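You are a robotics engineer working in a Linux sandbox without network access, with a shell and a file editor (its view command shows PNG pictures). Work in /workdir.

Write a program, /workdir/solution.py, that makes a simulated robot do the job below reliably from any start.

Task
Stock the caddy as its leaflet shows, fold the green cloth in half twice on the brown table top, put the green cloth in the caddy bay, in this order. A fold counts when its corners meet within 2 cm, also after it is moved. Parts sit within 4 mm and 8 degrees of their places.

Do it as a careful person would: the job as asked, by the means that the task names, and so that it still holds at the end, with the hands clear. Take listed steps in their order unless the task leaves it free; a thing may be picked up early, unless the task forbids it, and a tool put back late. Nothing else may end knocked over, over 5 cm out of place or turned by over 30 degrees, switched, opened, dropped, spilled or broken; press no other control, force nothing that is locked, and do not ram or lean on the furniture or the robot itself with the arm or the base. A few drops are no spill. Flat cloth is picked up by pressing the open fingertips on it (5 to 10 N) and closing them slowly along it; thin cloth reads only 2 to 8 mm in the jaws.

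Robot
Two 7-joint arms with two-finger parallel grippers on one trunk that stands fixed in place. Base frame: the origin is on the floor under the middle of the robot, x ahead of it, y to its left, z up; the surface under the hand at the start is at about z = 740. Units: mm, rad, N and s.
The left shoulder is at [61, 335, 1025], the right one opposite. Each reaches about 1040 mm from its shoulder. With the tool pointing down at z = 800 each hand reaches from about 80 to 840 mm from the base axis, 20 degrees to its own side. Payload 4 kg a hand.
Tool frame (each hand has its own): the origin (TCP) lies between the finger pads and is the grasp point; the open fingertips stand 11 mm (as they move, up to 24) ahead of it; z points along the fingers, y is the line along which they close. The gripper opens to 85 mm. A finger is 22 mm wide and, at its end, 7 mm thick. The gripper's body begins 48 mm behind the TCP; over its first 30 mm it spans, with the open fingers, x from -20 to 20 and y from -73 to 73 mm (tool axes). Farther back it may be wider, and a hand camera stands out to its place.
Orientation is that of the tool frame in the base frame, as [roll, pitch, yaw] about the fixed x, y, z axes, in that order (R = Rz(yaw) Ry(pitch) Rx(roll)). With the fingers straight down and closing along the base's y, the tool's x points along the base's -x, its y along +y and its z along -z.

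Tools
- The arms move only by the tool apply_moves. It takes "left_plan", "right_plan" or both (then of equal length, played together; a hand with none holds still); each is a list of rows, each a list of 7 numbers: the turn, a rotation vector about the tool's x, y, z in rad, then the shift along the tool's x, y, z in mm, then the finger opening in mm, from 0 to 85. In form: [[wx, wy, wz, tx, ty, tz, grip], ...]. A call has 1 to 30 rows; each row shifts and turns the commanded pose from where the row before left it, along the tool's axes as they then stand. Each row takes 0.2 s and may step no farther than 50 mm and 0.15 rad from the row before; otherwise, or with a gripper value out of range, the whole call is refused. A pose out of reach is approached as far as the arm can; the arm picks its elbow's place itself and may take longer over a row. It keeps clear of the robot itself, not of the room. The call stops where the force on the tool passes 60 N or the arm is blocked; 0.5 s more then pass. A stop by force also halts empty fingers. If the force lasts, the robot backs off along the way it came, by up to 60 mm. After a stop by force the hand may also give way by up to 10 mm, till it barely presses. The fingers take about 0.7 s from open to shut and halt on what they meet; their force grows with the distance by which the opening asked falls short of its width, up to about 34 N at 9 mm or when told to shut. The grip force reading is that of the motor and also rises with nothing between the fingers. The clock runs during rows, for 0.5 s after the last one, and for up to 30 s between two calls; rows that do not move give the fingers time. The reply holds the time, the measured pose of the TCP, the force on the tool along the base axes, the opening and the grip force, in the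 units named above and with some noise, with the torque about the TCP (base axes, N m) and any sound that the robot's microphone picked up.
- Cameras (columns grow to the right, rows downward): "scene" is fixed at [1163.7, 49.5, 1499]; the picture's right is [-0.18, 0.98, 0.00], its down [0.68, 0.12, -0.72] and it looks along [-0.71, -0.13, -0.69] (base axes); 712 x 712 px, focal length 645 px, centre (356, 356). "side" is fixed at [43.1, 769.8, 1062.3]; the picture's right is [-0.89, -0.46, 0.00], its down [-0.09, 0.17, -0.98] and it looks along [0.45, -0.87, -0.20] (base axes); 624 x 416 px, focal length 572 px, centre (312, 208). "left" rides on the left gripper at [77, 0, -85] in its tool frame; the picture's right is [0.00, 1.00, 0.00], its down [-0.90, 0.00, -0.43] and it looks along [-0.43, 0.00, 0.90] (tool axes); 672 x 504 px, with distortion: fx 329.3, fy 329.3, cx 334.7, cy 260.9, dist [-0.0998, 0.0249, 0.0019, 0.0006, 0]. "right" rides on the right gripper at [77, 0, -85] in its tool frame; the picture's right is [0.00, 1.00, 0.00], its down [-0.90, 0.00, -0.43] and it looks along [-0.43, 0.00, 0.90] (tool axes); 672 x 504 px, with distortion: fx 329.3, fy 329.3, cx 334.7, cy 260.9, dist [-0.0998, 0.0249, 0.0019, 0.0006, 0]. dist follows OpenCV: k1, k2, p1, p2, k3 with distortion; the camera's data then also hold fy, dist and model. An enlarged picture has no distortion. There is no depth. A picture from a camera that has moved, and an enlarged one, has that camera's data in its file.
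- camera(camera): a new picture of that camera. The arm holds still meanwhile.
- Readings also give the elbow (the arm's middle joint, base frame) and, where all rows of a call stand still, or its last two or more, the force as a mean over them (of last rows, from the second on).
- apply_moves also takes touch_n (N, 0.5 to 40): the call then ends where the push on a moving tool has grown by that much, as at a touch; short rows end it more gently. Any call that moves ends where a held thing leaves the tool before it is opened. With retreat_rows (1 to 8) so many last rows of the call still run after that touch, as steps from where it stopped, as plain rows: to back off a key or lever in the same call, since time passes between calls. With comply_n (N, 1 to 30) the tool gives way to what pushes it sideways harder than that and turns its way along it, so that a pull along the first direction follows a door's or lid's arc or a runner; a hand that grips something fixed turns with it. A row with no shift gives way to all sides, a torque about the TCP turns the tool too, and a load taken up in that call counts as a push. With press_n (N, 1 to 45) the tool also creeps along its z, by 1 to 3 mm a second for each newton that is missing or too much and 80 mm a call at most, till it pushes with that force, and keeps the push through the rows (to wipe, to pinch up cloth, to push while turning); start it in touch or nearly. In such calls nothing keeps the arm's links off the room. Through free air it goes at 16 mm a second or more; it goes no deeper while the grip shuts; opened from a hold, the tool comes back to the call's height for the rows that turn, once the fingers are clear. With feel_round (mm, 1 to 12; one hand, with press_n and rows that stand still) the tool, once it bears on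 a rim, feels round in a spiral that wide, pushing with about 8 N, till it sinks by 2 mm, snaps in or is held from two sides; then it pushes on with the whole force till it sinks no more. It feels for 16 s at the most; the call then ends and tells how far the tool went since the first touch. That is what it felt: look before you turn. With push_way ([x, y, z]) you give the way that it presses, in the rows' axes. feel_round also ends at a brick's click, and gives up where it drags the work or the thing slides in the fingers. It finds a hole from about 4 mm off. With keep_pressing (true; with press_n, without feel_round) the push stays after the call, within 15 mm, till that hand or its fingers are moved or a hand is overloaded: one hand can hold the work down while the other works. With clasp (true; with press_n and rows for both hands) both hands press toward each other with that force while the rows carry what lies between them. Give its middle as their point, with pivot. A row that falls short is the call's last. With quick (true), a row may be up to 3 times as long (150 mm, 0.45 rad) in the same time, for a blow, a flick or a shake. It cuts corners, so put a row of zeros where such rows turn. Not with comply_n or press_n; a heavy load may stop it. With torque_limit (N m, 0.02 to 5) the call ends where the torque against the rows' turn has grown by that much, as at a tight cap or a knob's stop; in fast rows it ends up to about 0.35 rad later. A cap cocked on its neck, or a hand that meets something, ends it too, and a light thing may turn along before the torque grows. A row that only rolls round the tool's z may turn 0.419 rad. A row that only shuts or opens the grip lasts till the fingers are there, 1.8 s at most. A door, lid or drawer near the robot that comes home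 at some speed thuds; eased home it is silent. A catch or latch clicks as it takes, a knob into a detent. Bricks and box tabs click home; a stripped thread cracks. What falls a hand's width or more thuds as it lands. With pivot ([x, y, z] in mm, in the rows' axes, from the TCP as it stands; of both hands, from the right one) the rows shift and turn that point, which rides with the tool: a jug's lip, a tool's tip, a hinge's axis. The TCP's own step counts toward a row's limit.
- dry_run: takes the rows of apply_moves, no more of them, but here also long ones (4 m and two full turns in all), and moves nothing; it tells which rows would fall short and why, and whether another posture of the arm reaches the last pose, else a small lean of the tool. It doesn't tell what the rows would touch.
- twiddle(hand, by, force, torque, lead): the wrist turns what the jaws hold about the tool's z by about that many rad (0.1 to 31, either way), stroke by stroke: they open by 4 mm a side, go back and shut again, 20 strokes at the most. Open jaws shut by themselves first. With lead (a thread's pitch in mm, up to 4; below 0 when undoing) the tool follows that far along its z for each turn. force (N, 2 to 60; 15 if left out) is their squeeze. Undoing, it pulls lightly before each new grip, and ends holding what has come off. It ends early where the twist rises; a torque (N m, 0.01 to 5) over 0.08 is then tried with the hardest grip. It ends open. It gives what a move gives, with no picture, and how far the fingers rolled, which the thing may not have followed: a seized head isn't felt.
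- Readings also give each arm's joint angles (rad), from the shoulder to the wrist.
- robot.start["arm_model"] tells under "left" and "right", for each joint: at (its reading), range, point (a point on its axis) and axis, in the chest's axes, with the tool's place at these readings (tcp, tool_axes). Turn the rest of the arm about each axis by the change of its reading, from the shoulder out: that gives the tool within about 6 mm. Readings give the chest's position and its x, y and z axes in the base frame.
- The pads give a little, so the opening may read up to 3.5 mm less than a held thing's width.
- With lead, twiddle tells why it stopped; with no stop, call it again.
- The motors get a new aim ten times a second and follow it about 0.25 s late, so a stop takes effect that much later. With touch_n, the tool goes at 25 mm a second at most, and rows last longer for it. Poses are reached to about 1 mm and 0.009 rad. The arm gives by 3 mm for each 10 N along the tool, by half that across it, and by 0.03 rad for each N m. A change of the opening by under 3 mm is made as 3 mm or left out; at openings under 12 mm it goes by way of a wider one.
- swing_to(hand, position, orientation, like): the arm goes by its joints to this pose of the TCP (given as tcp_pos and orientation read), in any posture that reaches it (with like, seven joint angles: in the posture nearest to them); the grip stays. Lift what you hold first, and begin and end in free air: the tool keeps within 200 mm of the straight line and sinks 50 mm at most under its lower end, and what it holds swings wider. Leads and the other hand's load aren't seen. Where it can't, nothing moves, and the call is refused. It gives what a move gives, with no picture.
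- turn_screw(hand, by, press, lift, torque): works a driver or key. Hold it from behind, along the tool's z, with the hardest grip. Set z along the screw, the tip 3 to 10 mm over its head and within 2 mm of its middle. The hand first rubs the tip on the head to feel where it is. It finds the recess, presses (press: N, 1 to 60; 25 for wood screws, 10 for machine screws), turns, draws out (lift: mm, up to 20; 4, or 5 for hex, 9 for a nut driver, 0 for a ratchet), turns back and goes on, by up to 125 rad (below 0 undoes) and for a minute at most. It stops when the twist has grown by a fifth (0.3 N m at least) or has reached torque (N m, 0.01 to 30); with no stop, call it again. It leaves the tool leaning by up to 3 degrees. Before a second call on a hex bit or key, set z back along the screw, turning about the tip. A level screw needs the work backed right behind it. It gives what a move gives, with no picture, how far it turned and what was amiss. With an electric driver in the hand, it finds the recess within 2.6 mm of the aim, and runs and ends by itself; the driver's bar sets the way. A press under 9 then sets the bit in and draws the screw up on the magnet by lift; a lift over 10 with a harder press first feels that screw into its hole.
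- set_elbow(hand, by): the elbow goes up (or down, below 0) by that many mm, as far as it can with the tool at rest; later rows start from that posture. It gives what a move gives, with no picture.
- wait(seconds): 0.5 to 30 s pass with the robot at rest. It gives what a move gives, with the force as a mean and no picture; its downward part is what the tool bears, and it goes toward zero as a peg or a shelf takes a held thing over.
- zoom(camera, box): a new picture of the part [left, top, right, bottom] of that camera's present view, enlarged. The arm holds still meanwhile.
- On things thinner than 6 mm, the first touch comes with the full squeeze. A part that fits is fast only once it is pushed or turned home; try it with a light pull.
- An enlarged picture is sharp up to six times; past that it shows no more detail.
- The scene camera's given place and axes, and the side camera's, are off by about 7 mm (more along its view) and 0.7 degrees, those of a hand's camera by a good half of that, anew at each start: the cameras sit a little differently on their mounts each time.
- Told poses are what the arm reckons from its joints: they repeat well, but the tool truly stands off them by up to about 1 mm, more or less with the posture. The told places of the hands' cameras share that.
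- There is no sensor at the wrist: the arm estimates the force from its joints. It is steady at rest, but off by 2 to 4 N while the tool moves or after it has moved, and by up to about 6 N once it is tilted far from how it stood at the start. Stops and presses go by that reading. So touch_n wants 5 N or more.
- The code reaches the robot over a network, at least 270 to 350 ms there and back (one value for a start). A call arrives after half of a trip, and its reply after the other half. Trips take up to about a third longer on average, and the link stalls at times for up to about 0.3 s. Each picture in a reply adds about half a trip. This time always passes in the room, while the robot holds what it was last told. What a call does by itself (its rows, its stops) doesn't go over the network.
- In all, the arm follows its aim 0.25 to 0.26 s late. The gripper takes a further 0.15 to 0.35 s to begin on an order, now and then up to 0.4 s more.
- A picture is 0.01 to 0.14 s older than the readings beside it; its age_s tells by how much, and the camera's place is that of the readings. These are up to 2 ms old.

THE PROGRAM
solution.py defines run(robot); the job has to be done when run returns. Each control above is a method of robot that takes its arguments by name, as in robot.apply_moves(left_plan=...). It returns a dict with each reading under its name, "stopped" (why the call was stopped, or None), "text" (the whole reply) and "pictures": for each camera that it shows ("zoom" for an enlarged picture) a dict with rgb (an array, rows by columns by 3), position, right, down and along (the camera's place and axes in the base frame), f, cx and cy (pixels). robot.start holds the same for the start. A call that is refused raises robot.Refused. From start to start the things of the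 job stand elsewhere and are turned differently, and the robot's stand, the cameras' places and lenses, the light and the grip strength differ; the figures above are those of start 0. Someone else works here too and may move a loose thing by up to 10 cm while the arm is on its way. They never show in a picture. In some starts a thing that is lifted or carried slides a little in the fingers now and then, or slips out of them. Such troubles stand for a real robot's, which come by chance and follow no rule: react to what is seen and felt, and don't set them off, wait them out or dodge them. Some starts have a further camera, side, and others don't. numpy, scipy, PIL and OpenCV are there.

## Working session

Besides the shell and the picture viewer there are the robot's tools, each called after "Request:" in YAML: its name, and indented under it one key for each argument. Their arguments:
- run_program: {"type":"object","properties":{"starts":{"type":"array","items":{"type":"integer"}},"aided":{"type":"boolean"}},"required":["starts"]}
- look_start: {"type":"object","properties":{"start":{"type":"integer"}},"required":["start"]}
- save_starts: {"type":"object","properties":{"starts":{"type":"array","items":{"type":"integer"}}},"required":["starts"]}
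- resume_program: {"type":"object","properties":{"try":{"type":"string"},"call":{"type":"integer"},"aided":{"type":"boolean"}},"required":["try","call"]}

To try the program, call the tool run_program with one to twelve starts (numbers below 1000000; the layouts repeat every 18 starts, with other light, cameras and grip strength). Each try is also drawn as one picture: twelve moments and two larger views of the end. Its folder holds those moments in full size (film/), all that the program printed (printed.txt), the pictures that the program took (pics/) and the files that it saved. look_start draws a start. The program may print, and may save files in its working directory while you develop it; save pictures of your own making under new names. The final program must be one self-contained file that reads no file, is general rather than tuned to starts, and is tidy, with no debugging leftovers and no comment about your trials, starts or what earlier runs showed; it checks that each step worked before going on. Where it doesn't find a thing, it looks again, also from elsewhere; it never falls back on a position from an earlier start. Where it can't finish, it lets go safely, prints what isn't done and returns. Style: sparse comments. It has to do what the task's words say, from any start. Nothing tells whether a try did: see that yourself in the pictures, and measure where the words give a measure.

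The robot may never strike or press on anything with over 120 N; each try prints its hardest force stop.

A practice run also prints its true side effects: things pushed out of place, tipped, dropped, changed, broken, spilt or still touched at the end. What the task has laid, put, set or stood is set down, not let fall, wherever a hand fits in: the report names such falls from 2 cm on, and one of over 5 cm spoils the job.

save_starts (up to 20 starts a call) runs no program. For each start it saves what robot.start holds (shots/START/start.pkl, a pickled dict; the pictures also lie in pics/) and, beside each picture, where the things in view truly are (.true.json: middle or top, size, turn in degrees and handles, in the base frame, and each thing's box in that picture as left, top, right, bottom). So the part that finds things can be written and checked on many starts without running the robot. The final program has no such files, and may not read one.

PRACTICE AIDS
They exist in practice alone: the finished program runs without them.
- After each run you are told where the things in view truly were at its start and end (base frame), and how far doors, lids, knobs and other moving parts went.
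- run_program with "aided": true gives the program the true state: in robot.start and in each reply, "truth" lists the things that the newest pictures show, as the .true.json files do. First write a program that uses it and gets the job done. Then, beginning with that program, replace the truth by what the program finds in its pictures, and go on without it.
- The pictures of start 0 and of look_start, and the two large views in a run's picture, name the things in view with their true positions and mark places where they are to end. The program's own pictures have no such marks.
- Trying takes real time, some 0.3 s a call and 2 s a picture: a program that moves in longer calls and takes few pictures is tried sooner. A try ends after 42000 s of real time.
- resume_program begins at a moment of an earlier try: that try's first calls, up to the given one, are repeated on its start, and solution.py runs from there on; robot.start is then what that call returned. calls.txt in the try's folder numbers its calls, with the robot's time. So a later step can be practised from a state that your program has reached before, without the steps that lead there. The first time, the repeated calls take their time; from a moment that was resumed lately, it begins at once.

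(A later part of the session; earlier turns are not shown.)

Request:
run_program:
  starts: [510,511,512,513,514,515,516,517,518,519,520,521]
  aided: true

```text
start 510: the program ran to its end; ended at 369 s after 174 calls; force stops 0; side effects: none; picture: runs/056_start510/film.png
truly, at the start (base frame, mm): blue caddy middle [521.0, -358.0, 773.0], turned -84.0 degrees; filler tub middle [379.0, -185.0, 761.0], turned -3.0 degrees; roller sleeve middle [668.0, -192.0, 778.0], turned 33.0 degrees; stain bottle middle [540.0, -196.0, 773.0], turned -97.0 degrees; green cloth middle [526.0, 93.0, 741.0], its own corners [[371.0, -101.0, 741.0], [676.0, -91.0, 741.0], [672.0, 274.0, 741.0], [367.0, 264.0, 741.0]], 100% lying open; brown table top top [680.0, 175.0, 740.0], turned -90.0 degrees; caddy bay top [556.0, -354.0, 746.0], turned -84.0 degrees
truly, at the end (base frame, mm): blue caddy middle [521.0, -358.0, 773.0], turned -84.0 degrees; filler tub middle [388.0, -313.0, 767.0], turned -71.0 degrees; roller sleeve middle [395.0, -378.0, 800.0], turned -109.0 degrees; stain bottle middle [402.0, -434.0, 779.0], turned -16.0 degrees; green cloth middle [577.0, -355.0, 752.0], its own corners [[652.0, -263.0, 749.0], [643.0, -269.0, 752.0], [648.0, -267.0, 747.0], [642.0, -267.0, 748.0]], 27% lying open; brown table top top [680.0, 175.0, 740.0], turned -90.0 degrees; caddy bay top [556.0, -354.0, 746.0], turned -84.0 degrees; white mailer front wall middle [404.0, 520.0, 741.0], turned to 0.0 degrees (shut 90.0, open 0.0); white mailer right front ear middle [405.0, 410.0, 741.0], turned to -0.0 degrees (shut 90.0, open 0.0); white mailer middle [490.0, 520.0, 741.0], turned -90.0 degrees; white mailer right outer wall middle [490.0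, 402.0, 741.0], turned to -0.0 degrees (shut 90.0, open 0.0); white mailer right wall top middle [490.0, 369.0, 741.0], turned to 0.0 degrees (shut 90.0, open 0.0); white mailer right inner wall middle [490.0, 337.0, 741.0], turned to 0.0 degrees (shut 90.0, open 0.0); white mailer back wall middle [576.0, 520.0, 741.0], turned to -0.0 degrees (shut 90.0, open 0.0); white mailer right back ear middle [575.0, 410.0, 741.0], turned to 0.0 degrees (shut 90.0, open 0.0); white mailer lid middle [660.0, 520.0, 741.0], turned to -0.0 degrees (shut 90.0, open 0.0)
truly, parts that move: white mailer front wall turns from 90 (shut) to 0 (open) degrees: 0 at the start, 0 to 0 on the way, 0 at the end; white mailer right front ear turns from 90 (shut) to 0 (open) degrees: -0 at the start, -0 to -0 on the way, -0 at the end; white mailer right outer wall turns from 90 (shut) to 0 (open) degrees: -0 at the start, -0 to -0 on the way, -0 at the end; white mailer right wall top turns from 90 (shut) to 0 (open) degrees: 0 at the start, 0 to 0 on the way, 0 at the end; white mailer right inner wall turns from 90 (shut) to 0 (open) degrees: 0 at the start, 0 to 0 on the way, 0 at the end; white mailer left outer wall turns from 90 (shut) to 0 (open) degrees: -0 at the start, -0 to -0 on the way, -0 at the end; white mailer back wall turns from 90 (shut) to 0 (open) degrees: -0 at the start, -0 to -0 on the way, -0 at the end; white mailer right back ear turns from 90 (shut) to 0 (open) degrees: 0 at the start, 0 to 0 on the way, 0 at the end

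start 511: the program ran to its end; ended at 364 s after 174 calls; force stops 0; side effects: none; picture: runs/056_start511/film.png
truly, at the start (base frame, mm): blue caddy middle [538.0, -224.0, 773.0], turned -89.0 degrees; filler tub middle [614.0, -35.0, 761.0], turned -85.0 degrees; roller sleeve middle [734.0, -25.0, 778.0], turned 23.0 degrees; stain bottle middle [514.0, -86.0, 773.0], turned -84.0 degrees; green cloth middle [544.0, 197.0, 741.0], its own corners [[389.0, 3.0, 741.0], [694.0, 13.0, 741.0], [690.0, 377.0, 741.0], [386.0, 368.0, 741.0]], 100% lying open; brown table top top [680.0, 325.0, 740.0], turned -90.0 degrees; caddy bay top [573.0, -223.0, 746.0], turned -89.0 degrees
truly, at the end (base frame, mm): blue caddy middle [538.0, -224.0, 773.0], turned -89.0 degrees; filler tub middle [408.0, -167.0, 767.0], turned -159.0 degrees; roller sleeve middle [410.0, -233.0, 800.0], turned 47.0 degrees; stain bottle middle [412.0, -290.0, 779.0], turned -83.0 degrees; green cloth middle [598.0, -229.0, 753.0], its own corners [[678.0, -142.0, 749.0], [669.0, -148.0, 752.0], [672.0, -145.0, 747.0], [667.0, -146.0, 748.0]], 26% lying open; brown table top top [680.0, 325.0, 740.0], turned -90.0 degrees; caddy bay top [573.0, -223.0, 746.0], turned -89.0 degrees; white mailer right front ear middle [405.0, 560.0, 741.0], turned to -0.0 degrees (shut 90.0, open 0.0); white mailer right inner wall middle [490.0, 487.0, 741.0], turned to 0.0 degrees (shut 90.0, open 0.0); white mailer right wall top middle [490.0, 519.0, 741.0], turned to 0.0 degrees (shut 90.0, open 0.0); white mailer right outer wall middle [490.0, 552.0, 741.0], turned to -0.0 degrees (shut 90.0, open 0.0); white mailer front wall middle [404.0, 670.0, 741.0], turned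 to 0.0 degrees (shut 90.0, open 0.0); white mailer right back ear middle [574.0, 560.0, 741.0], turned to 0.0 degrees (shut 90.0, open 0.0); white mailer middle [490.0, 670.0, 741.0], turned -90.0 degrees; white mailer back wall middle [576.0, 670.0, 741.0], turned to -0.0 degrees (shut 90.0, open 0.0); white mailer right lid wing middle [661.0, 572.0, 741.0], turned to 0.0 degrees (shut 90.0, open 0.0)
truly, parts that move: white mailer right front ear turns from 90 (shut) to 0 (open) degrees: -0 at the start, -0 to -0 on the way, -0 at the end; white mailer right inner wall turns from 90 (shut) to 0 (open) degrees: 0 at the start, 0 to 0 on the way, 0 at the end; white mailer right wall top turns from 90 (shut) to 0 (open) degrees: 0 at the start, 0 to 0 on the way, 0 at the end; white mailer right outer wall turns from 90 (shut) to 0 (open) degrees: -0 at the start, -0 to -0 on the way, -0 at the end; white mailer front wall turns from 90 (shut) to 0 (open) degrees: 0 at the start, 0 to 0 on the way, 0 at the end; white mailer right back ear turns from 90 (shut) to 0 (open) degrees: 0 at the start, 0 to 0 on the way, 0 at the end; white mailer back wall turns from 90 (shut) to 0 (open) degrees: -0 at the start, -0 to -0 on the way, -0 at the end; white mailer right lid wing turns from 90 (shut) to 0 (open) degrees: 0 at the start, 0 to 0 on the way, 0 at the end

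start 512: the program ran to its end; ended at 416 s after 194 calls; force stops 0; side effects: none; picture: runs/056_start512/film.png
truly, at the start (base frame, mm): blue caddy middle [557.0, -333.0, 773.0], turned -90.0 degrees; filler tub middle [455.0, -171.0, 761.0], turned -71.0 degrees; roller sleeve middle [569.0, -161.0, 778.0], turned -18.0 degrees; stain bottle middle [690.0, -114.0, 773.0], turned -45.0 degrees; green cloth middle [534.0, 130.0, 741.0], its own corners [[397.0, -77.0, 741.0], [700.0, -40.0, 741.0], [663.0, 323.0, 741.0], [361.0, 286.0, 741.0]], 100% lying open; brown table top top [680.0, 225.0, 740.0], turned -90.0 degrees; caddy bay top [592.0, -333.0, 746.0], turned -90.0 degrees; leaflet middle [844.0, -114.0, 873.0], turned -90.0 degrees; white mailer right inner wall middle [490.0, 387.0, 741.0], turned to 0.0 degrees (shut 90.0, open 0.0)
truly, at the end (base frame, mm): blue caddy middle [557.0, -333.0, 773.0], turned -90.0 degrees; filler tub middle [430.0, -273.0, 767.0], turned -124.0 degrees; roller sleeve middle [429.0, -339.0, 800.0], turned -34.0 degrees; stain bottle middle [428.0, -395.0, 779.0], turned 115.0 degrees; green cloth middle [607.0, -340.0, 753.0], its own corners [[686.0, -252.0, 750.0], [680.0, -259.0, 752.0], [683.0, -259.0, 747.0], [679.0, -259.0, 749.0]], 26% lying open; brown table top top [680.0, 225.0, 740.0], turned -90.0 degrees; caddy bay top [592.0, -333.0, 746.0], turned -90.0 degrees; white mailer right front ear middle [405.0, 460.0, 741.0], turned to -0.0 degrees (shut 90.0, open 0.0); white mailer right outer wall middle [490.0, 452.0, 741.0], turned to -0.0 degrees (shut 90.0, open 0.0); white mailer right wall top middle [490.0, 419.0, 741.0], turned to 0.0 degrees (shut 90.0, open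 0.0); white mailer right inner wall middle [490.0, 387.0, 741.0], turned to 0.0 degrees (shut 90.0, open 0.0); white mailer right back ear middle [574.0, 460.0, 741.0], turned to 0.0 degrees (shut 90.0, open 0.0); white mailer right lid wing middle [661.0, 472.0, 741.0], turned to 0.0 degrees (shut 90.0, open 0.0)
truly, parts that move: white mailer right inner wall turns from 90 (shut) to 0 (open) degrees: 0 at the start, 0 to 0 on the way, 0 at the end; white mailer right front ear turns from 90 (shut) to 0 (open) degrees: -0 at the start, -0 to -0 on the way, -0 at the end; white mailer right outer wall turns from 90 (shut) to 0 (open) degrees: -0 at the start, -0 to -0 on the way, -0 at the end; white mailer right wall top turns from 90 (shut) to 0 (open) degrees: 0 at the start, 0 to 0 on the way, 0 at the end; white mailer right back ear turns from 90 (shut) to 0 (open) degrees: 0 at the start, 0 to 0 on the way, 0 at the end; white mailer back wall turns from 90 (shut) to 0 (open) degrees: -0 at the start, -0 to -0 on the way, -0 at the end; white mailer right lid wing turns from 90 (shut) to 0 (open) degrees: 0 at the start, 0 to 0 on the way, 0 at the end; white mailer lid turns from 90 (shut) to 0 (open) degrees: -0 at the start, -0 to -0 on the way, -0 at the end

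start 513: the program ran to its end; ended at 367 s after 174 calls; force stops 0; side effects: none; picture: runs/056_start513/film.png
truly, at the start (base frame, mm): blue caddy middle [604.0, -321.0, 773.0], turned -92.0 degrees; filler tub middle [782.0, -122.0, 761.0], turned 38.0 degrees; roller sleeve middle [479.0, -118.0, 778.0], turned 3.0 degrees; stain bottle middle [594.0, -118.0, 773.0], turned 131.0 degrees; green cloth middle [594.0, 123.0, 741.0], its own corners [[485.0, -100.0, 741.0], [780.0, -24.0, 741.0], [697.0, 331.0, 741.0], [402.0, 255.0, 741.0]], 100% lying open; brown table top top [730.0, 225.0, 740.0], turned -90.0 degrees; caddy bay top [639.0, -322.0, 746.0], turned -92.0 degrees; white mailer right inner wall middle [540.0, 387.0, 741.0], turned to 0.0 degrees (shut 90.0, open 0.0); white mailer right wall top middle [540.0, 419.0, 741.0], turned to 0.0 degrees (shut 90.0, open 0.0); white mailer right outer wall middle [540.0, 452.0, 741.0], turned to -0.0 degrees (shut 90.0, open 0.0); white mailer right front ear middle [455.0, 460.0, 741.0], turned to -0.0 degrees (shut 90.0, open 0.0); white mailer right back ear middle [625.0, 460.0, 741.0], turned to 0.0 degrees (shut 90.0, open 0.0)
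truly, at the end (base frame, mm): blue caddy middle [604.0, -321.0, 773.0], turned -92.0 degrees; filler tub middle [479.0, -257.0, 767.0], turned -9.0 degrees; roller sleeve middle [476.0, -324.0, 800.0], turned -29.0 degrees; stain bottle middle [474.0, -380.0, 779.0], turned -155.0 degrees; green cloth middle [651.0, -332.0, 753.0], its own corners [[738.0, -250.0, 747.0], [728.0, -252.0, 751.0], [729.0, -253.0, 747.0], [723.0, -254.0, 748.0]], 26% lying open; brown table top top [730.0, 225.0, 740.0], turned -90.0 degrees; caddy bay top [639.0, -322.0, 746.0], turned -92.0 degrees; white mailer right front ear middle [455.0, 460.0, 741.0], turned to -0.0 degrees (shut 90.0, open 0.0); white mailer front wall middle [454.0, 570.0, 741.0], turned to 0.0 degrees (shut 90.0, open 0.0); white mailer right outer wall middle [540.0, 452.0, 741.0], turned to -0.0 degrees (shut 90.0, open 0.0); white mailer right wall top middle [540.0, 419.0, 741.0], turned to 0.0 degrees (shut 90.0, open 0.0); white mailer middle [540.0, 570.0, 741.0], turned -90.0 degrees; white mailer right inner wall middle [540.0, 387.0, 741.0], turned to 0.0 degrees (shut 90.0, open 0.0); white mailer left front ear middle [455.0, 680.0, 741.0], turned to -0.0 degrees (shut 90.0, open 0.0); white mailer right back ear middle [625.0, 460.0, 741.0], turned to 0.0 degrees (shut 90.0, open 0.0); white mailer back wall middle [626.0, 570.0, 741.0], turned to -0.0 degrees (shut 90.0, open 0.0)
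truly, parts that move: white mailer right inner wall turns from 90 (shut) to 0 (open) degrees: 0 at the start, 0 to 0 on the way, 0 at the end; white mailer right wall top turns from 90 (shut) to 0 (open) degrees: 0 at the start, 0 to 0 on the way, 0 at the end; white mailer right outer wall turns from 90 (shut) to 0 (open) degrees: -0 at the start, -0 to -0 on the way, -0 at the end; white mailer right front ear turns from 90 (shut) to 0 (open) degrees: -0 at the start, -0 to -0 on the way, -0 at the end; white mailer right back ear turns from 90 (shut) to 0 (open) degrees: 0 at the start, 0 to 0 on the way, 0 at the end; white mailer front wall turns from 90 (shut) to 0 (open) degrees: 0 at the start, 0 to 0 on the way, 0 at the end; white mailer left front ear turns from 90 (shut) to 0 (open) degrees: -0 at the start, -0 to -0 on the way, -0 at the end; white mailer back wall turns from 90 (shut) to 0 (open) degrees: -0 at the start, -0 to -0 on the way, -0 at the end

start 514: the program ran to its end; ended at 354 s after 174 calls; force stops 0; side effects: none; picture: runs/056_start514/film.png
truly, at the start (base frame, mm): blue caddy middle [553.0, -318.0, 773.0], turned -89.0 degrees; filler tub middle [372.0, -129.0, 761.0], turned 5.0 degrees; roller sleeve middle [582.0, -113.0, 778.0], turned -75.0 degrees; stain bottle middle [433.0, -138.0, 773.0], turned -106.0 degrees; green cloth middle [544.0, 156.0, 741.0], its own corners [[371.0, -24.0, 741.0], [676.0, -41.0, 741.0], [705.0, 323.0, 741.0], [400.0, 340.0, 741.0]], 100% lying open; brown table top top [680.0, 225.0, 740.0], turned -90.0 degrees; caddy bay top [588.0, -318.0, 746.0], turned -89.0 degrees; leaflet middle [871.0, -110.0, 873.0], turned -82.0 degrees; white mailer right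 inner wall middle [490.0, 387.0, 741.0], turned to 0.0 degrees (shut 90.0, open 0.0); white mailer right wall top middle [490.0, 419.0, 741.0], turned to 0.0 degrees (shut 90.0, open 0.0)
truly, at the end (base frame, mm): blue caddy middle [553.0, -319.0, 773.0], turned -89.0 degrees; filler tub middle [424.0, -261.0, 767.0], turned -69.0 degrees; roller sleeve middle [424.0, -328.0, 800.0], turned -104.0 degrees; stain bottle middle [427.0, -385.0, 779.0], turned -44.0 degrees; green cloth middle [612.0, -323.0, 753.0], its own corners [[690.0, -233.0, 749.0], [682.0, -239.0, 752.0], [684.0, -237.0, 747.0], [679.0, -238.0, 749.0]], 26% lying open; brown table top top [680.0, 225.0, 740.0], turned -90.0 degrees; caddy bay top [588.0, -318.0, 746.0], turned -89.0 degrees; white mailer right front ear middle [405.0, 460.0, 741.0], turned to -0.0 degrees (shut 90.0, open 0.0); white mailer front wall middle [404.0, 570.0, 741.0], turned to 0.0 degrees (shut 90.0, open 0.0); white mailer right outer wall middle [490.0, 452.0, 741.0], turned to -0.0 degrees (shut 90.0, open 0.0); white mailer right wall top middle [490.0, 419.0, 741.0], turned to 0.0 degrees (shut 90.0, open 0.0); white mailer middle [490.0, 570.0, 741.0], turned -90.0 degrees; white mailer right inner wall middle [490.0, 387.0, 741.0], turned to 0.0 degrees (shut 90.0, open 0.0); white mailer right back ear middle [574.0, 460.0, 741.0], turned to 0.0 degrees (shut 90.0, open 0.0); white mailer left front ear middle [405.0, 680.0, 741.0], turned to -0.0 degrees (shut 90.0, open 0.0); white mailer back wall middle [576.0, 570.0, 741.0], turned to -0.0 degrees (shut 90.0, open 0.0)
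truly, parts that move: white mailer right inner wall turns from 90 (shut) to 0 (open) degrees: 0 at the start, 0 to 0 on the way, 0 at the end; white mailer right wall top turns from 90 (shut) to 0 (open) degrees: 0 at the start, 0 to 0 on the way, 0 at the end; white mailer right front ear turns from 90 (shut) to 0 (open) degrees: -0 at the start, -0 to -0 on the way, -0 at the end; white mailer front wall turns from 90 (shut) to 0 (open) degrees: 0 at the start, 0 to 0 on the way, 0 at the end; white mailer right outer wall turns from 90 (shut) to 0 (open) degrees: -0 at the start, -0 to -0 on the way, -0 at the end; white mailer right back ear turns from 90 (shut) to 0 (open) degrees: 0 at the start, 0 to 0 on the way, 0 at the end; white mailer left front ear turns from 90 (shut) to 0 (open) degrees: -0 at the start, -0 to -0 on the way, -0 at the end; white mailer back wall turns from 90 (shut) to 0 (open) degrees: -0 at the start, -0 to -0 on the way, -0 at the end

start 515: the program ran to its end; ended at 407 s after 199 calls; force stops 0; side effects: none; picture: runs/056_start515/film.png
truly, at the start (base frame, mm): blue caddy middle [550.0, -361.0, 773.0], turned -89.0 degrees; filler tub middle [467.0, -205.0, 761.0], turned -88.0 degrees; roller sleeve middle [606.0, -198.0, 778.0], turned -101.0 degrees; stain bottle middle [400.0, -214.0, 773.0], turned 140.0 degrees; green cloth middle [550.0, 95.0, 741.0], its own corners [[424.0, -119.0, 741.0], [724.0, -66.0, 741.0], [670.0, 294.0, 741.0], [369.0, 242.0, 741.0]], 100% lying open; brown table top top [680.0, 175.0, 740.0], turned -90.0 degrees; caddy bay top [585.0, -360.0, 746.0], turned -89.0 degrees; white mailer right inner wall middle [490.0, 337.0, 741.0], turned to 0.0 degrees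 (shut 90.0, open 0.0)
truly, at the end (base frame, mm): blue caddy middle [549.0, -363.0, 773.0], turned -88.0 degrees; filler tub middle [421.0, -307.0, 767.0], turned 138.0 degrees; roller sleeve middle [421.0, -374.0, 800.0], turned -114.0 degrees; stain bottle middle [423.0, -430.0, 779.0], turned -129.0 degrees; green cloth middle [599.0, -367.0, 756.0], its own corners [[678.0, -282.0, 750.0], [670.0, -288.0, 752.0], [672.0, -285.0, 747.0], [667.0, -286.0, 749.0]], 24% lying open; brown table top top [680.0, 175.0, 740.0], turned -90.0 degrees; caddy bay top [584.0, -362.0, 746.0], turned -88.0 degrees; white mailer front wall middle [404.0, 520.0, 741.0], turned to 0.0 degrees (shut 90.0, open 0.0); white mailer right front ear middle [405.0, 410.0, 741.0], turned to -0.0 degrees (shut 90.0, open 0.0); white mailer middle [490.0, 520.0, 741.0], turned -90.0 degrees; white mailer right outer wall middle [490.0, 402.0, 741.0], turned to -0.0 degrees (shut 90.0, open 0.0); white mailer left front ear middle [405.0, 630.0, 741.0], turned to -0.0 degrees (shut 90.0, open 0.0); white mailer right wall top middle [490.0, 369.0, 741.0], turned to 0.0 degrees (shut 90.0, open 0.0); white mailer right inner wall middle [490.0, 337.0, 741.0], turned to 0.0 degrees (shut 90.0, open 0.0); white mailer left outer wall middle [490.0, 638.0, 741.0], turned to -0.0 degrees (shut 90.0, open 0.0); white mailer back wall middle [576.0, 520.0, 741.0], turned to -0.0 degrees (shut 90.0, open 0.0)
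truly, parts that move: white mailer right inner wall turns from 90 (shut) to 0 (open) degrees: 0 at the start, 0 to 0 on the way, 0 at the end; white mailer front wall turns from 90 (shut) to 0 (open) degrees: 0 at the start, 0 to 0 on the way, 0 at the end; white mailer right front ear turns from 90 (shut) to 0 (open) degrees: -0 at the start, -0 to -0 on the way, -0 at the end; white mailer right outer wall turns from 90 (shut) to 0 (open) degrees: -0 at the start, -0 to -0 on the way, -0 at the end; white mailer left front ear turns from 90 (shut) to 0 (open) degrees: -0 at the start, -0 to -0 on the way, -0 at the end; white mailer right wall top turns from 90 (shut) to 0 (open) degrees: 0 at the start, 0 to 0 on the way, 0 at the end; white mailer left outer wall turns from 90 (shut) to 0 (open) degrees: -0 at the start, -0 to -0 on the way, -0 at the end; white mailer back wall turns from 90 (shut) to 0 (open) degrees: -0 at the start, -0 to -0 on the way, -0 at the end

start 516: the program ran to its end; ended at 427 s after 207 calls; force stops 0; side effects: none; picture: runs/056_start516/film.png
truly, at the start (base frame, mm): blue caddy middle [587.0, -319.0, 773.0], turned -94.0 degrees; filler tub middle [425.0, -130.0, 761.0], turned 13.0 degrees; roller sleeve middle [685.0, -116.0, 778.0], turned 152.0 degrees; stain bottle middle [605.0, -159.0, 773.0], turned -123.0 degrees; green cloth middle [539.0, 150.0, 741.0], its own corners [[426.0, -71.0, 741.0], [722.0, 0.0, 741.0], [646.0, 356.0, 741.0], [349.0, 286.0, 741.0]], 100% lying open; brown table top top [680.0, 225.0, 740.0], turned -90.0 degrees; caddy bay top [622.0, -321.0, 746.0], turned -94.0 degrees; white mailer right inner wall middle [490.0, 387.0, 741.0], turned to 0.0 degrees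 (shut 90.0, open 0.0); white mailer right wall top middle [490.0, 419.0, 741.0], turned to 0.0 degrees (shut 90.0, open 0.0); white mailer right outer wall middle [490.0, 452.0, 741.0], turned to -0.0 degrees (shut 90.0, open 0.0); white mailer right back ear middle [574.0, 460.0, 741.0], turned to 0.0 degrees (shut 90.0, open 0.0); white mailer right front ear middle [405.0, 460.0, 741.0], turned to -0.0 degrees (shut 90.0, open 0.0); white mailer right lid wing middle [661.0, 472.0, 741.0], turned to 0.0 degrees (shut 90.0, open 0.0)
truly, at the end (base frame, mm): blue caddy middle [587.0, -319.0, 773.0], turned -94.0 degrees; filler tub middle [463.0, -250.0, 767.0], turned -37.0 degrees; roller sleeve middle [459.0, -316.0, 800.0], turned 134.0 degrees; stain bottle middle [456.0, -373.0, 779.0], turned 13.0 degrees; green cloth middle [642.0, -329.0, 755.0], its own corners [[726.0, -248.0, 749.0], [716.0, -253.0, 752.0], [719.0, -252.0, 747.0], [714.0, -251.0, 748.0]], 25% lying open; brown table top top [680.0, 225.0, 740.0], turned -90.0 degrees; caddy bay top [622.0, -321.0, 746.0], turned -94.0 degrees; white mailer right front ear middle [405.0, 460.0, 741.0], turned to -0.0 degrees (shut 90.0, open 0.0); white mailer front wall middle [404.0, 570.0, 741.0], turned to 0.0 degrees (shut 90.0, open 0.0); white mailer right outer wall middle [490.0, 452.0, 741.0], turned to -0.0 degrees (shut 90.0, open 0.0); white mailer right wall top middle [490.0, 419.0, 741.0], turned to 0.0 degrees (shut 90.0, open 0.0); white mailer middle [490.0, 570.0, 741.0], turned -90.0 degrees; white mailer right inner wall middle [490.0, 387.0, 741.0], turned to 0.0 degrees (shut 90.0, open 0.0); white mailer right back ear middle [574.0, 460.0, 741.0], turned to 0.0 degrees (shut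 90.0, open 0.0); white mailer left front ear middle [405.0, 680.0, 741.0], turned to -0.0 degrees (shut 90.0, open 0.0); white mailer back wall middle [576.0, 570.0, 741.0], turned to -0.0 degrees (shut 90.0, open 0.0)
truly, parts that move: white mailer right inner wall turns from 90 (shut) to 0 (open) degrees: 0 at the start, 0 to 0 on the way, 0 at the end; white mailer right wall top turns from 90 (shut) to 0 (open) degrees: 0 at the start, 0 to 0 on the way, 0 at the end; white mailer right outer wall turns from 90 (shut) to 0 (open) degrees: -0 at the start, -0 to -0 on the way, -0 at the end; white mailer right back ear turns from 90 (shut) to 0 (open) degrees: 0 at the start, 0 to 0 on the way, 0 at the end; white mailer right front ear turns from 90 (shut) to 0 (open) degrees: -0 at the start, -0 to -0 on the way, -0 at the end; white mailer right lid wing turns from 90 (shut) to 0 (open) degrees: 0 at the start, 0 to 0 on the way, 0 at the end; white mailer front wall turns from 90 (shut) to 0 (open) degrees: 0 at the start, 0 to 0 on the way, 0 at the end; white mailer left front ear turns from 90 (shut) to 0 (open) degrees: -0 at the start, -0 to -0 on the way, -0 at the end

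start 517: the program ran to its end; ended at 377 s after 174 calls; force stops 0; side effects: none; picture: runs/056_start517/film.png
truly, at the start (base frame, mm): blue caddy middle [600.0, -366.0, 773.0], turned -93.0 degrees; filler tub middle [566.0, -213.0, 761.0], turned -97.0 degrees; roller sleeve middle [642.0, -174.0, 778.0], turned 138.0 degrees; stain bottle middle [476.0, -198.0, 773.0], turned 135.0 degrees; green cloth middle [586.0, 109.0, 741.0], its own corners [[454.0, -101.0, 741.0], [756.0, -57.0, 741.0], [711.0, 305.0, 741.0], [409.0, 261.0, 741.0]], 100% lying open; brown table top top [730.0, 175.0, 740.0], turned -90.0 degrees; caddy bay top [635.0, -368.0, 746.0], turned -93.0 degrees
truly, at the end (base frame, mm): blue caddy middle [600.0, -366.0, 773.0], turned -93.0 degrees; filler tub middle [477.0, -299.0, 767.0], turned 162.0 degrees; roller sleeve middle [472.0, -366.0, 800.0], turned 120.0 degrees; stain bottle middle [470.0, -421.0, 779.0], turned -154.0 degrees; green cloth middle [650.0, -367.0, 751.0], its own corners [[742.0, -290.0, 749.0], [734.0, -298.0, 752.0], [736.0, -292.0, 747.0], [732.0, -291.0, 749.0]], 27% lying open; brown table top top [730.0, 175.0, 740.0], turned -90.0 degrees; caddy bay top [635.0, -368.0, 746.0], turned -93.0 degrees; white mailer right front ear middle [455.0, 410.0, 741.0], turned to -0.0 degrees (shut 90.0, open 0.0); white mailer right outer wall middle [540.0, 402.0, 741.0], turned to -0.0 degrees (shut 90.0, open 0.0); white mailer right wall top middle [540.0, 369.0, 741.0], turned to 0.0 degrees (shut 90.0, open 0.0); white mailer right inner wall middle [540.0, 337.0, 741.0], turned to 0.0 degrees (shut 90.0, open 0.0); white mailer back wall middle [626.0, 520.0, 741.0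], turned to -0.0 degrees (shut 90.0, open 0.0); white mailer right back ear middle [625.0, 410.0, 741.0], turned to 0.0 degrees (shut 90.0, open 0.0); white mailer lid middle [710.0, 520.0, 741.0], turned to -0.0 degrees (shut 90.0, open 0.0); white mailer right lid wing middle [711.0, 422.0, 741.0], turned to 0.0 degrees (shut 90.0, open 0.0)
truly, parts that move: white mailer front wall turns from 90 (shut) to 0 (open) degrees: 0 at the start, 0 to 0 on the way, 0 at the end; white mailer right front ear turns from 90 (shut) to 0 (open) degrees: -0 at the start, -0 to -0 on the way, -0 at the end; white mailer right outer wall turns from 90 (shut) to 0 (open) degrees: -0 at the start, -0 to -0 on the way, -0 at the end; white mailer right wall top turns from 90 (shut) to 0 (open) degrees: 0 at the start, 0 to 0 on the way, 0 at the end; white mailer right inner wall turns from 90 (shut) to 0 (open) degrees: 0 at the start, 0 to 0 on the way, 0 at the end; white mailer left outer wall turns from 90 (shut) to 0 (open) degrees: -0 at the start, -0 to -0 on the way, -0 at the end; white mailer back wall turns from 90 (shut) to 0 (open) degrees: -0 at the start, -0 to -0 on the way, -0 at the end; white mailer right back ear turns from 90 (shut) to 0 (open) degrees: 0 at the start, 0 to 0 on the way, 0 at the end

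start 518: the program ran to its end; ended at 390 s after 175 calls; force stops 0; side effects: none; picture: runs/056_start518/film.png
truly, at the start (base frame, mm): blue caddy middle [668.0, -265.0, 773.0], turned -90.0 degrees; filler tub middle [498.0, -110.0, 761.0], turned -163.0 degrees; roller sleeve middle [829.0, -106.0, 778.0], turned -6.0 degrees; stain bottle middle [622.0, -122.0, 773.0], turned 12.0 degrees; green cloth middle [609.0, 202.0, 741.0], its own corners [[465.0, 0.0, 741.0], [769.0, 27.0, 741.0], [745.0, 391.0, 741.0], [441.0, 364.0, 741.0]], 100% lying open; brown table top top [780.0, 275.0, 740.0], turned -90.0 degrees; caddy bay top [703.0, -266.0, 746.0], turned -90.0 degrees; white mailer right inner wall middle [590.0, 437.0, 741.0], turned to 0.0 degrees (shut 90.0, open 0.0); white mailer right wall top middle [590.0, 469.0, 741.0], turned to 0.0 degrees (shut 90.0, open 0.0)
truly, at the end (base frame, mm): blue caddy middle [668.0, -267.0, 773.0], turned -91.0 degrees; filler tub middle [541.0, -205.0, 767.0], turned 158.0 degrees; roller sleeve middle [540.0, -272.0, 800.0], turned -22.0 degrees; stain bottle middle [540.0, -328.0, 779.0], turned 27.0 degrees; green cloth middle [718.0, -276.0, 754.0], its own corners [[799.0, -193.0, 747.0], [792.0, -196.0, 752.0], [792.0, -192.0, 747.0], [787.0, -193.0, 749.0]], 26% lying open; brown table top top [780.0, 275.0, 740.0], turned -90.0 degrees; caddy bay top [703.0, -267.0, 746.0], turned -91.0 degrees; white mailer right front ear middle [505.0, 510.0, 741.0], turned to -0.0 degrees (shut 90.0, open 0.0); white mailer front wall middle [504.0, 620.0, 741.0], turned to 0.0 degrees (shut 90.0, open 0.0); white mailer right wall top middle [590.0, 469.0, 741.0], turned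 to 0.0 degrees (shut 90.0, open 0.0); white mailer right outer wall middle [590.0, 502.0, 741.0], turned to -0.0 degrees (shut 90.0, open 0.0); white mailer right inner wall middle [590.0, 437.0, 741.0], turned to 0.0 degrees (shut 90.0, open 0.0); white mailer middle [590.0, 620.0, 741.0], turned -90.0 degrees; white mailer left front ear middle [505.0, 730.0, 741.0], turned to -0.0 degrees (shut 90.0, open 0.0); white mailer right back ear middle [674.0, 510.0, 741.0], turned to 0.0 degrees (shut 90.0, open 0.0); white mailer back wall middle [676.0, 620.0, 741.0], turned to -0.0 degrees (shut 90.0, open 0.0)
truly, parts that move: white mailer right inner wall turns from 90 (shut) to 0 (open) degrees: 0 at the start, 0 to 0 on the way, 0 at the end; white mailer right wall top turns from 90 (shut) to 0 (open) degrees: 0 at the start, 0 to 0 on the way, 0 at the end; white mailer right front ear turns from 90 (shut) to 0 (open) degrees: -0 at the start, -0 to -0 on the way, -0 at the end; white mailer front wall turns from 90 (shut) to 0 (open) degrees: 0 at the start, 0 to 0 on the way, 0 at the end; white mailer right outer wall turns from 90 (shut) to 0 (open) degrees: -0 at the start, -0 to -0 on the way, -0 at the end; white mailer left front ear turns from 90 (shut) to 0 (open) degrees: -0 at the start, -0 to -0 on the way, -0 at the end; white mailer right back ear turns from 90 (shut) to 0 (open) degrees: 0 at the start, 0 to 0 on the way, 0 at the end; white mailer back wall turns from 90 (shut) to 0 (open) degrees: -0 at the start, -0 to -0 on the way, -0 at the end

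start 519: the program ran to its end; ended at 371 s after 175 calls; force stops 0; side effects: none; picture: runs/056_start519/film.png
truly, at the start (base frame, mm): blue caddy middle [571.0, -253.0, 773.0], turned 90.0 degrees; filler tub middle [468.0, -81.0, 761.0], turned -104.0 degrees; roller sleeve middle [541.0, -69.0, 778.0], turned 39.0 degrees; stain bottle middle [703.0, -9.0, 774.0], turned -43.0 degrees; green cloth middle [593.0, 180.0, 741.0], its own corners [[430.0, -8.0, 741.0], [734.0, -10.0, 741.0], [745.0, 354.0, 741.0], [442.0, 357.0, 741.0]], 100% lying open; brown table top top [680.0, 275.0, 740.0], turned -90.0 degrees; caddy bay top [536.0, -253.0, 746.0], turned 90.0 degrees
truly, at the end (base frame, mm): blue caddy middle [570.0, -254.0, 773.0], turned 90.0 degrees; filler tub middle [698.0, -315.0, 767.0], turned 1.0 degrees; roller sleeve middle [698.0, -249.0, 800.0], turned 166.0 degrees; stain bottle middle [698.0, -194.0, 779.0], turned -133.0 degrees; green cloth middle [549.0, -259.0, 751.0], its own corners [[633.0, -174.0, 750.0], [624.0, -180.0, 752.0], [628.0, -179.0, 747.0], [624.0, -178.0, 748.0]], 27% lying open; brown table top top [680.0, 275.0, 740.0], turned -90.0 degrees; caddy bay top [535.0, -254.0, 746.0], turned 90.0 degrees; white mailer right front ear middle [405.0, 510.0, 741.0], turned to -0.0 degrees (shut 90.0, open 0.0); white mailer right wall top middle [490.0, 469.0, 741.0], turned to 0.0 degrees (shut 90.0, open 0.0); white mailer right outer wall middle [490.0, 502.0, 741.0], turned to -0.0 degrees (shut 90.0, open 0.0); white mailer right inner wall middle [490.0, 437.0, 741.0], turned to 0.0 degrees (shut 90.0, open 0.0); white mailer front wall middle [404.0, 620.0, 741.0], turned to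 0.0 degrees (shut 90.0, open 0.0); white mailer middle [490.0, 620.0, 741.0], turned -90.0 degrees; white mailer right back ear middle [574.0, 510.0, 741.0], turned to 0.0 degrees (shut 90.0, open 0.0); white mailer back wall middle [576.0, 620.0, 741.0], turned to -0.0 degrees (shut 90.0, open 0.0); white mailer right lid wing middle [661.0, 522.0, 741.0], turned to 0.0 degrees (shut 90.0, open 0.0)
truly, parts that move: white mailer right front ear turns from 90 (shut) to 0 (open) degrees: -0 at the start, -0 to -0 on the way, -0 at the end; white mailer right wall top turns from 90 (shut) to 0 (open) degrees: 0 at the start, 0 to 0 on the way, 0 at the end; white mailer right outer wall turns from 90 (shut) to 0 (open) degrees: -0 at the start, -0 to -0 on the way, -0 at the end; white mailer right inner wall turns from 90 (shut) to 0 (open) degrees: 0 at the start, 0 to 0 on the way, 0 at the end; white mailer front wall turns from 90 (shut) to 0 (open) degrees: 0 at the start, 0 to 0 on the way, 0 at the end; white mailer right back ear turns from 90 (shut) to 0 (open) degrees: 0 at the start, 0 to 0 on the way, 0 at the end; white mailer back wall turns from 90 (shut) to 0 (open) degrees: -0 at the start, -0 to -0 on the way, -0 at the end; white mailer left front ear turns from 90 (shut) to 0 (open) degrees: -0 at the start, -0 to -0 on the way, -0 at the end

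start 520: the program ran to its end; ended at 365 s after 175 calls; force stops 0; side effects: none; picture: runs/056_start520/film.png
truly, at the start (base frame, mm): blue caddy middle [568.0, -298.0, 773.0], turned -94.0 degrees; filler tub middle [510.0, -130.0, 761.0], turned 78.0 degrees; roller sleeve middle [750.0, -70.0, 778.0], turned -169.0 degrees; stain bottle middle [730.0, -134.0, 773.0], turned -177.0 degrees; green cloth middle [586.0, 166.0, 741.0], its own corners [[452.0, -43.0, 741.0], [754.0, -1.0, 741.0], [712.0, 361.0, 741.0], [411.0, 318.0, 741.0]], 100% lying open; brown table top top [730.0, 225.0, 740.0], turned -90.0 degrees; caddy bay top [603.0, -301.0, 746.0], turned -94.0 degrees; white mailer right inner wall middle [540.0, 387.0, 741.0], turned to 0.0 degrees (shut 90.0, open 0.0); white mailer right wall top middle [540.0, 419.0, 741.0], turned to 0.0 degrees (shut 90.0, open 0.0)
truly, at the end (base frame, mm): blue caddy middle [568.0, -298.0, 773.0], turned -94.0 degrees; filler tub middle [446.0, -230.0, 767.0], turned 66.0 degrees; roller sleeve middle [441.0, -296.0, 800.0], turned 24.0 degrees; stain bottle middle [437.0, -352.0, 779.0], turned 104.0 degrees; green cloth middle [626.0, -308.0, 753.0], its own corners [[715.0, -227.0, 747.0], [705.0, -232.0, 751.0], [707.0, -231.0, 747.0], [700.0, -231.0, 749.0]], 26% lying open; brown table top top [730.0, 225.0, 740.0], turned -90.0 degrees; caddy bay top [603.0, -301.0, 746.0], turned -94.0 degrees; white mailer right front ear middle [455.0, 460.0, 741.0], turned to -0.0 degrees (shut 90.0, open 0.0); white mailer front wall middle [454.0, 570.0, 741.0], turned to 0.0 degrees (shut 90.0, open 0.0); white mailer right outer wall middle [540.0, 452.0, 741.0], turned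 to -0.0 degrees (shut 90.0, open 0.0); white mailer right wall top middle [540.0, 419.0, 741.0], turned to 0.0 degrees (shut 90.0, open 0.0); white mailer middle [540.0, 570.0, 741.0], turned -90.0 degrees; white mailer right inner wall middle [540.0, 387.0, 741.0], turned to 0.0 degrees (shut 90.0, open 0.0); white mailer left front ear middle [455.0, 680.0, 741.0], turned to -0.0 degrees (shut 90.0, open 0.0); white mailer right back ear middle [624.0, 460.0, 741.0], turned to 0.0 degrees (shut 90.0, open 0.0); white mailer back wall middle [626.0, 570.0, 741.0], turned to -0.0 degrees (shut 90.0, open 0.0)
truly, parts that move: white mailer right inner wall turns from 90 (shut) to 0 (open) degrees: 0 at the start, 0 to 0 on the way, 0 at the end; white mailer right wall top turns from 90 (shut) to 0 (open) degrees: 0 at the start, 0 to 0 on the way, 0 at the end; white mailer right front ear turns from 90 (shut) to 0 (open) degrees: -0 at the start, -0 to -0 on the way, -0 at the end; white mailer front wall turns from 90 (shut) to 0 (open) degrees: 0 at the start, 0 to 0 on the way, 0 at the end; white mailer right outer wall turns from 90 (shut) to 0 (open) degrees: -0 at the start, -0 to -0 on the way, -0 at the end; white mailer left front ear turns from 90 (shut) to 0 (open) degrees: -0 at the start, -0 to -0 on the way, -0 at the end; white mailer right back ear turns from 90 (shut) to 0 (open) degrees: 0 at the start, 0 to 0 on the way, 0 at the end; white mailer back wall turns from 90 (shut) to 0 (open) degrees: -0 at the start, -0 to -0 on the way, -0 at the end

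start 521: the program ran to its end; ended at 371 s after 182 calls; force stops 0; side effects: none; picture: runs/056_start521/film.png
truly, at the start (base frame, mm): blue caddy middle [545.0, -367.0, 773.0], turned -89.0 degrees; filler tub middle [631.0, -197.0, 761.0], turned 122.0 degrees; roller sleeve middle [479.0, -162.0, 778.0], turned -133.0 degrees; stain bottle middle [405.0, -229.0, 773.0], turned -40.0 degrees; green cloth middle [557.0, 68.0, 741.0], its own corners [[380.0, -107.0, 741.0], [684.0, -132.0, 741.0], [722.0, 231.0, 741.0], [418.0, 255.0, 741.0]], 100% lying open; brown table top top [680.0, 175.0, 740.0], turned -90.0 degrees; caddy bay top [580.0, -367.0, 746.0], turned -89.0 degrees; white mailer right inner wall middle [490.0, 337.0, 741.0], turned to 0.0 degrees (shut 90.0, open 0.0); white mailer right wall top middle [490.0, 369.0, 741.0], turned to 0.0 degrees (shut 90.0, open 0.0)
truly, at the end (base frame, mm): blue caddy middle [545.0, -367.0, 773.0], turned -89.0 degrees; filler tub middle [417.0, -308.0, 767.0], turned 86.0 degrees; roller sleeve middle [417.0, -375.0, 800.0], turned -162.0 degrees; stain bottle middle [418.0, -432.0, 779.0], turned -25.0 degrees; green cloth middle [591.0, -372.0, 754.0], its own corners [[678.0, -288.0, 747.0], [666.0, -293.0, 751.0], [664.0, -290.0, 747.0], [660.0, -291.0, 749.0]], 26% lying open; brown table top top [680.0, 175.0, 740.0], turned -90.0 degrees; caddy bay top [580.0, -367.0, 746.0], turned -89.0 degrees; white mailer front wall middle [404.0, 520.0, 741.0], turned to 0.0 degrees (shut 90.0, open 0.0); white mailer right front ear middle [405.0, 410.0, 741.0], turned to -0.0 degrees (shut 90.0, open 0.0); white mailer middle [490.0, 520.0, 741.0], turned -90.0 degrees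; white mailer right outer wall middle [490.0, 402.0, 741.0], turned to -0.0 degrees (shut 90.0, open 0.0); white mailer left front ear middle [405.0, 630.0, 741.0], turned to -0.0 degrees (shut 90.0, open 0.0); white mailer right wall top middle [490.0, 369.0, 741.0], turned to 0.0 degrees (shut 90.0, open 0.0); white mailer right inner wall middle [490.0, 337.0, 741.0], turned to 0.0 degrees (shut 90.0, open 0.0); white mailer left outer wall middle [490.0, 638.0, 741.0], turned to -0.0 degrees (shut 90.0, open 0.0); white mailer back wall middle [576.0, 520.0, 741.0], turned to -0.0 degrees (shut 90.0, open 0.0)
truly, parts that move: white mailer right inner wall turns from 90 (shut) to 0 (open) degrees: 0 at the start, 0 to 0 on the way, 0 at the end; white mailer right wall top turns from 90 (shut) to 0 (open) degrees: 0 at the start, 0 to 0 on the way, 0 at the end; white mailer front wall turns from 90 (shut) to 0 (open) degrees: 0 at the start, 0 to 0 on the way, 0 at the end; white mailer right front ear turns from 90 (shut) to 0 (open) degrees: -0 at the start, -0 to -0 on the way, -0 at the end; white mailer right outer wall turns from 90 (shut) to 0 (open) degrees: -0 at the start, -0 to -0 on the way, -0 at the end; white mailer left front ear turns from 90 (shut) to 0 (open) degrees: -0 at the start, -0 to -0 on the way, -0 at the end; white mailer left outer wall turns from 90 (shut) to 0 (open) degrees: -0 at the start, -0 to -0 on the way, -0 at the end; white mailer back wall turns from 90 (shut) to 0 (open) degrees: -0 at the start, -0 to -0 on the way, -0 at the end
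```

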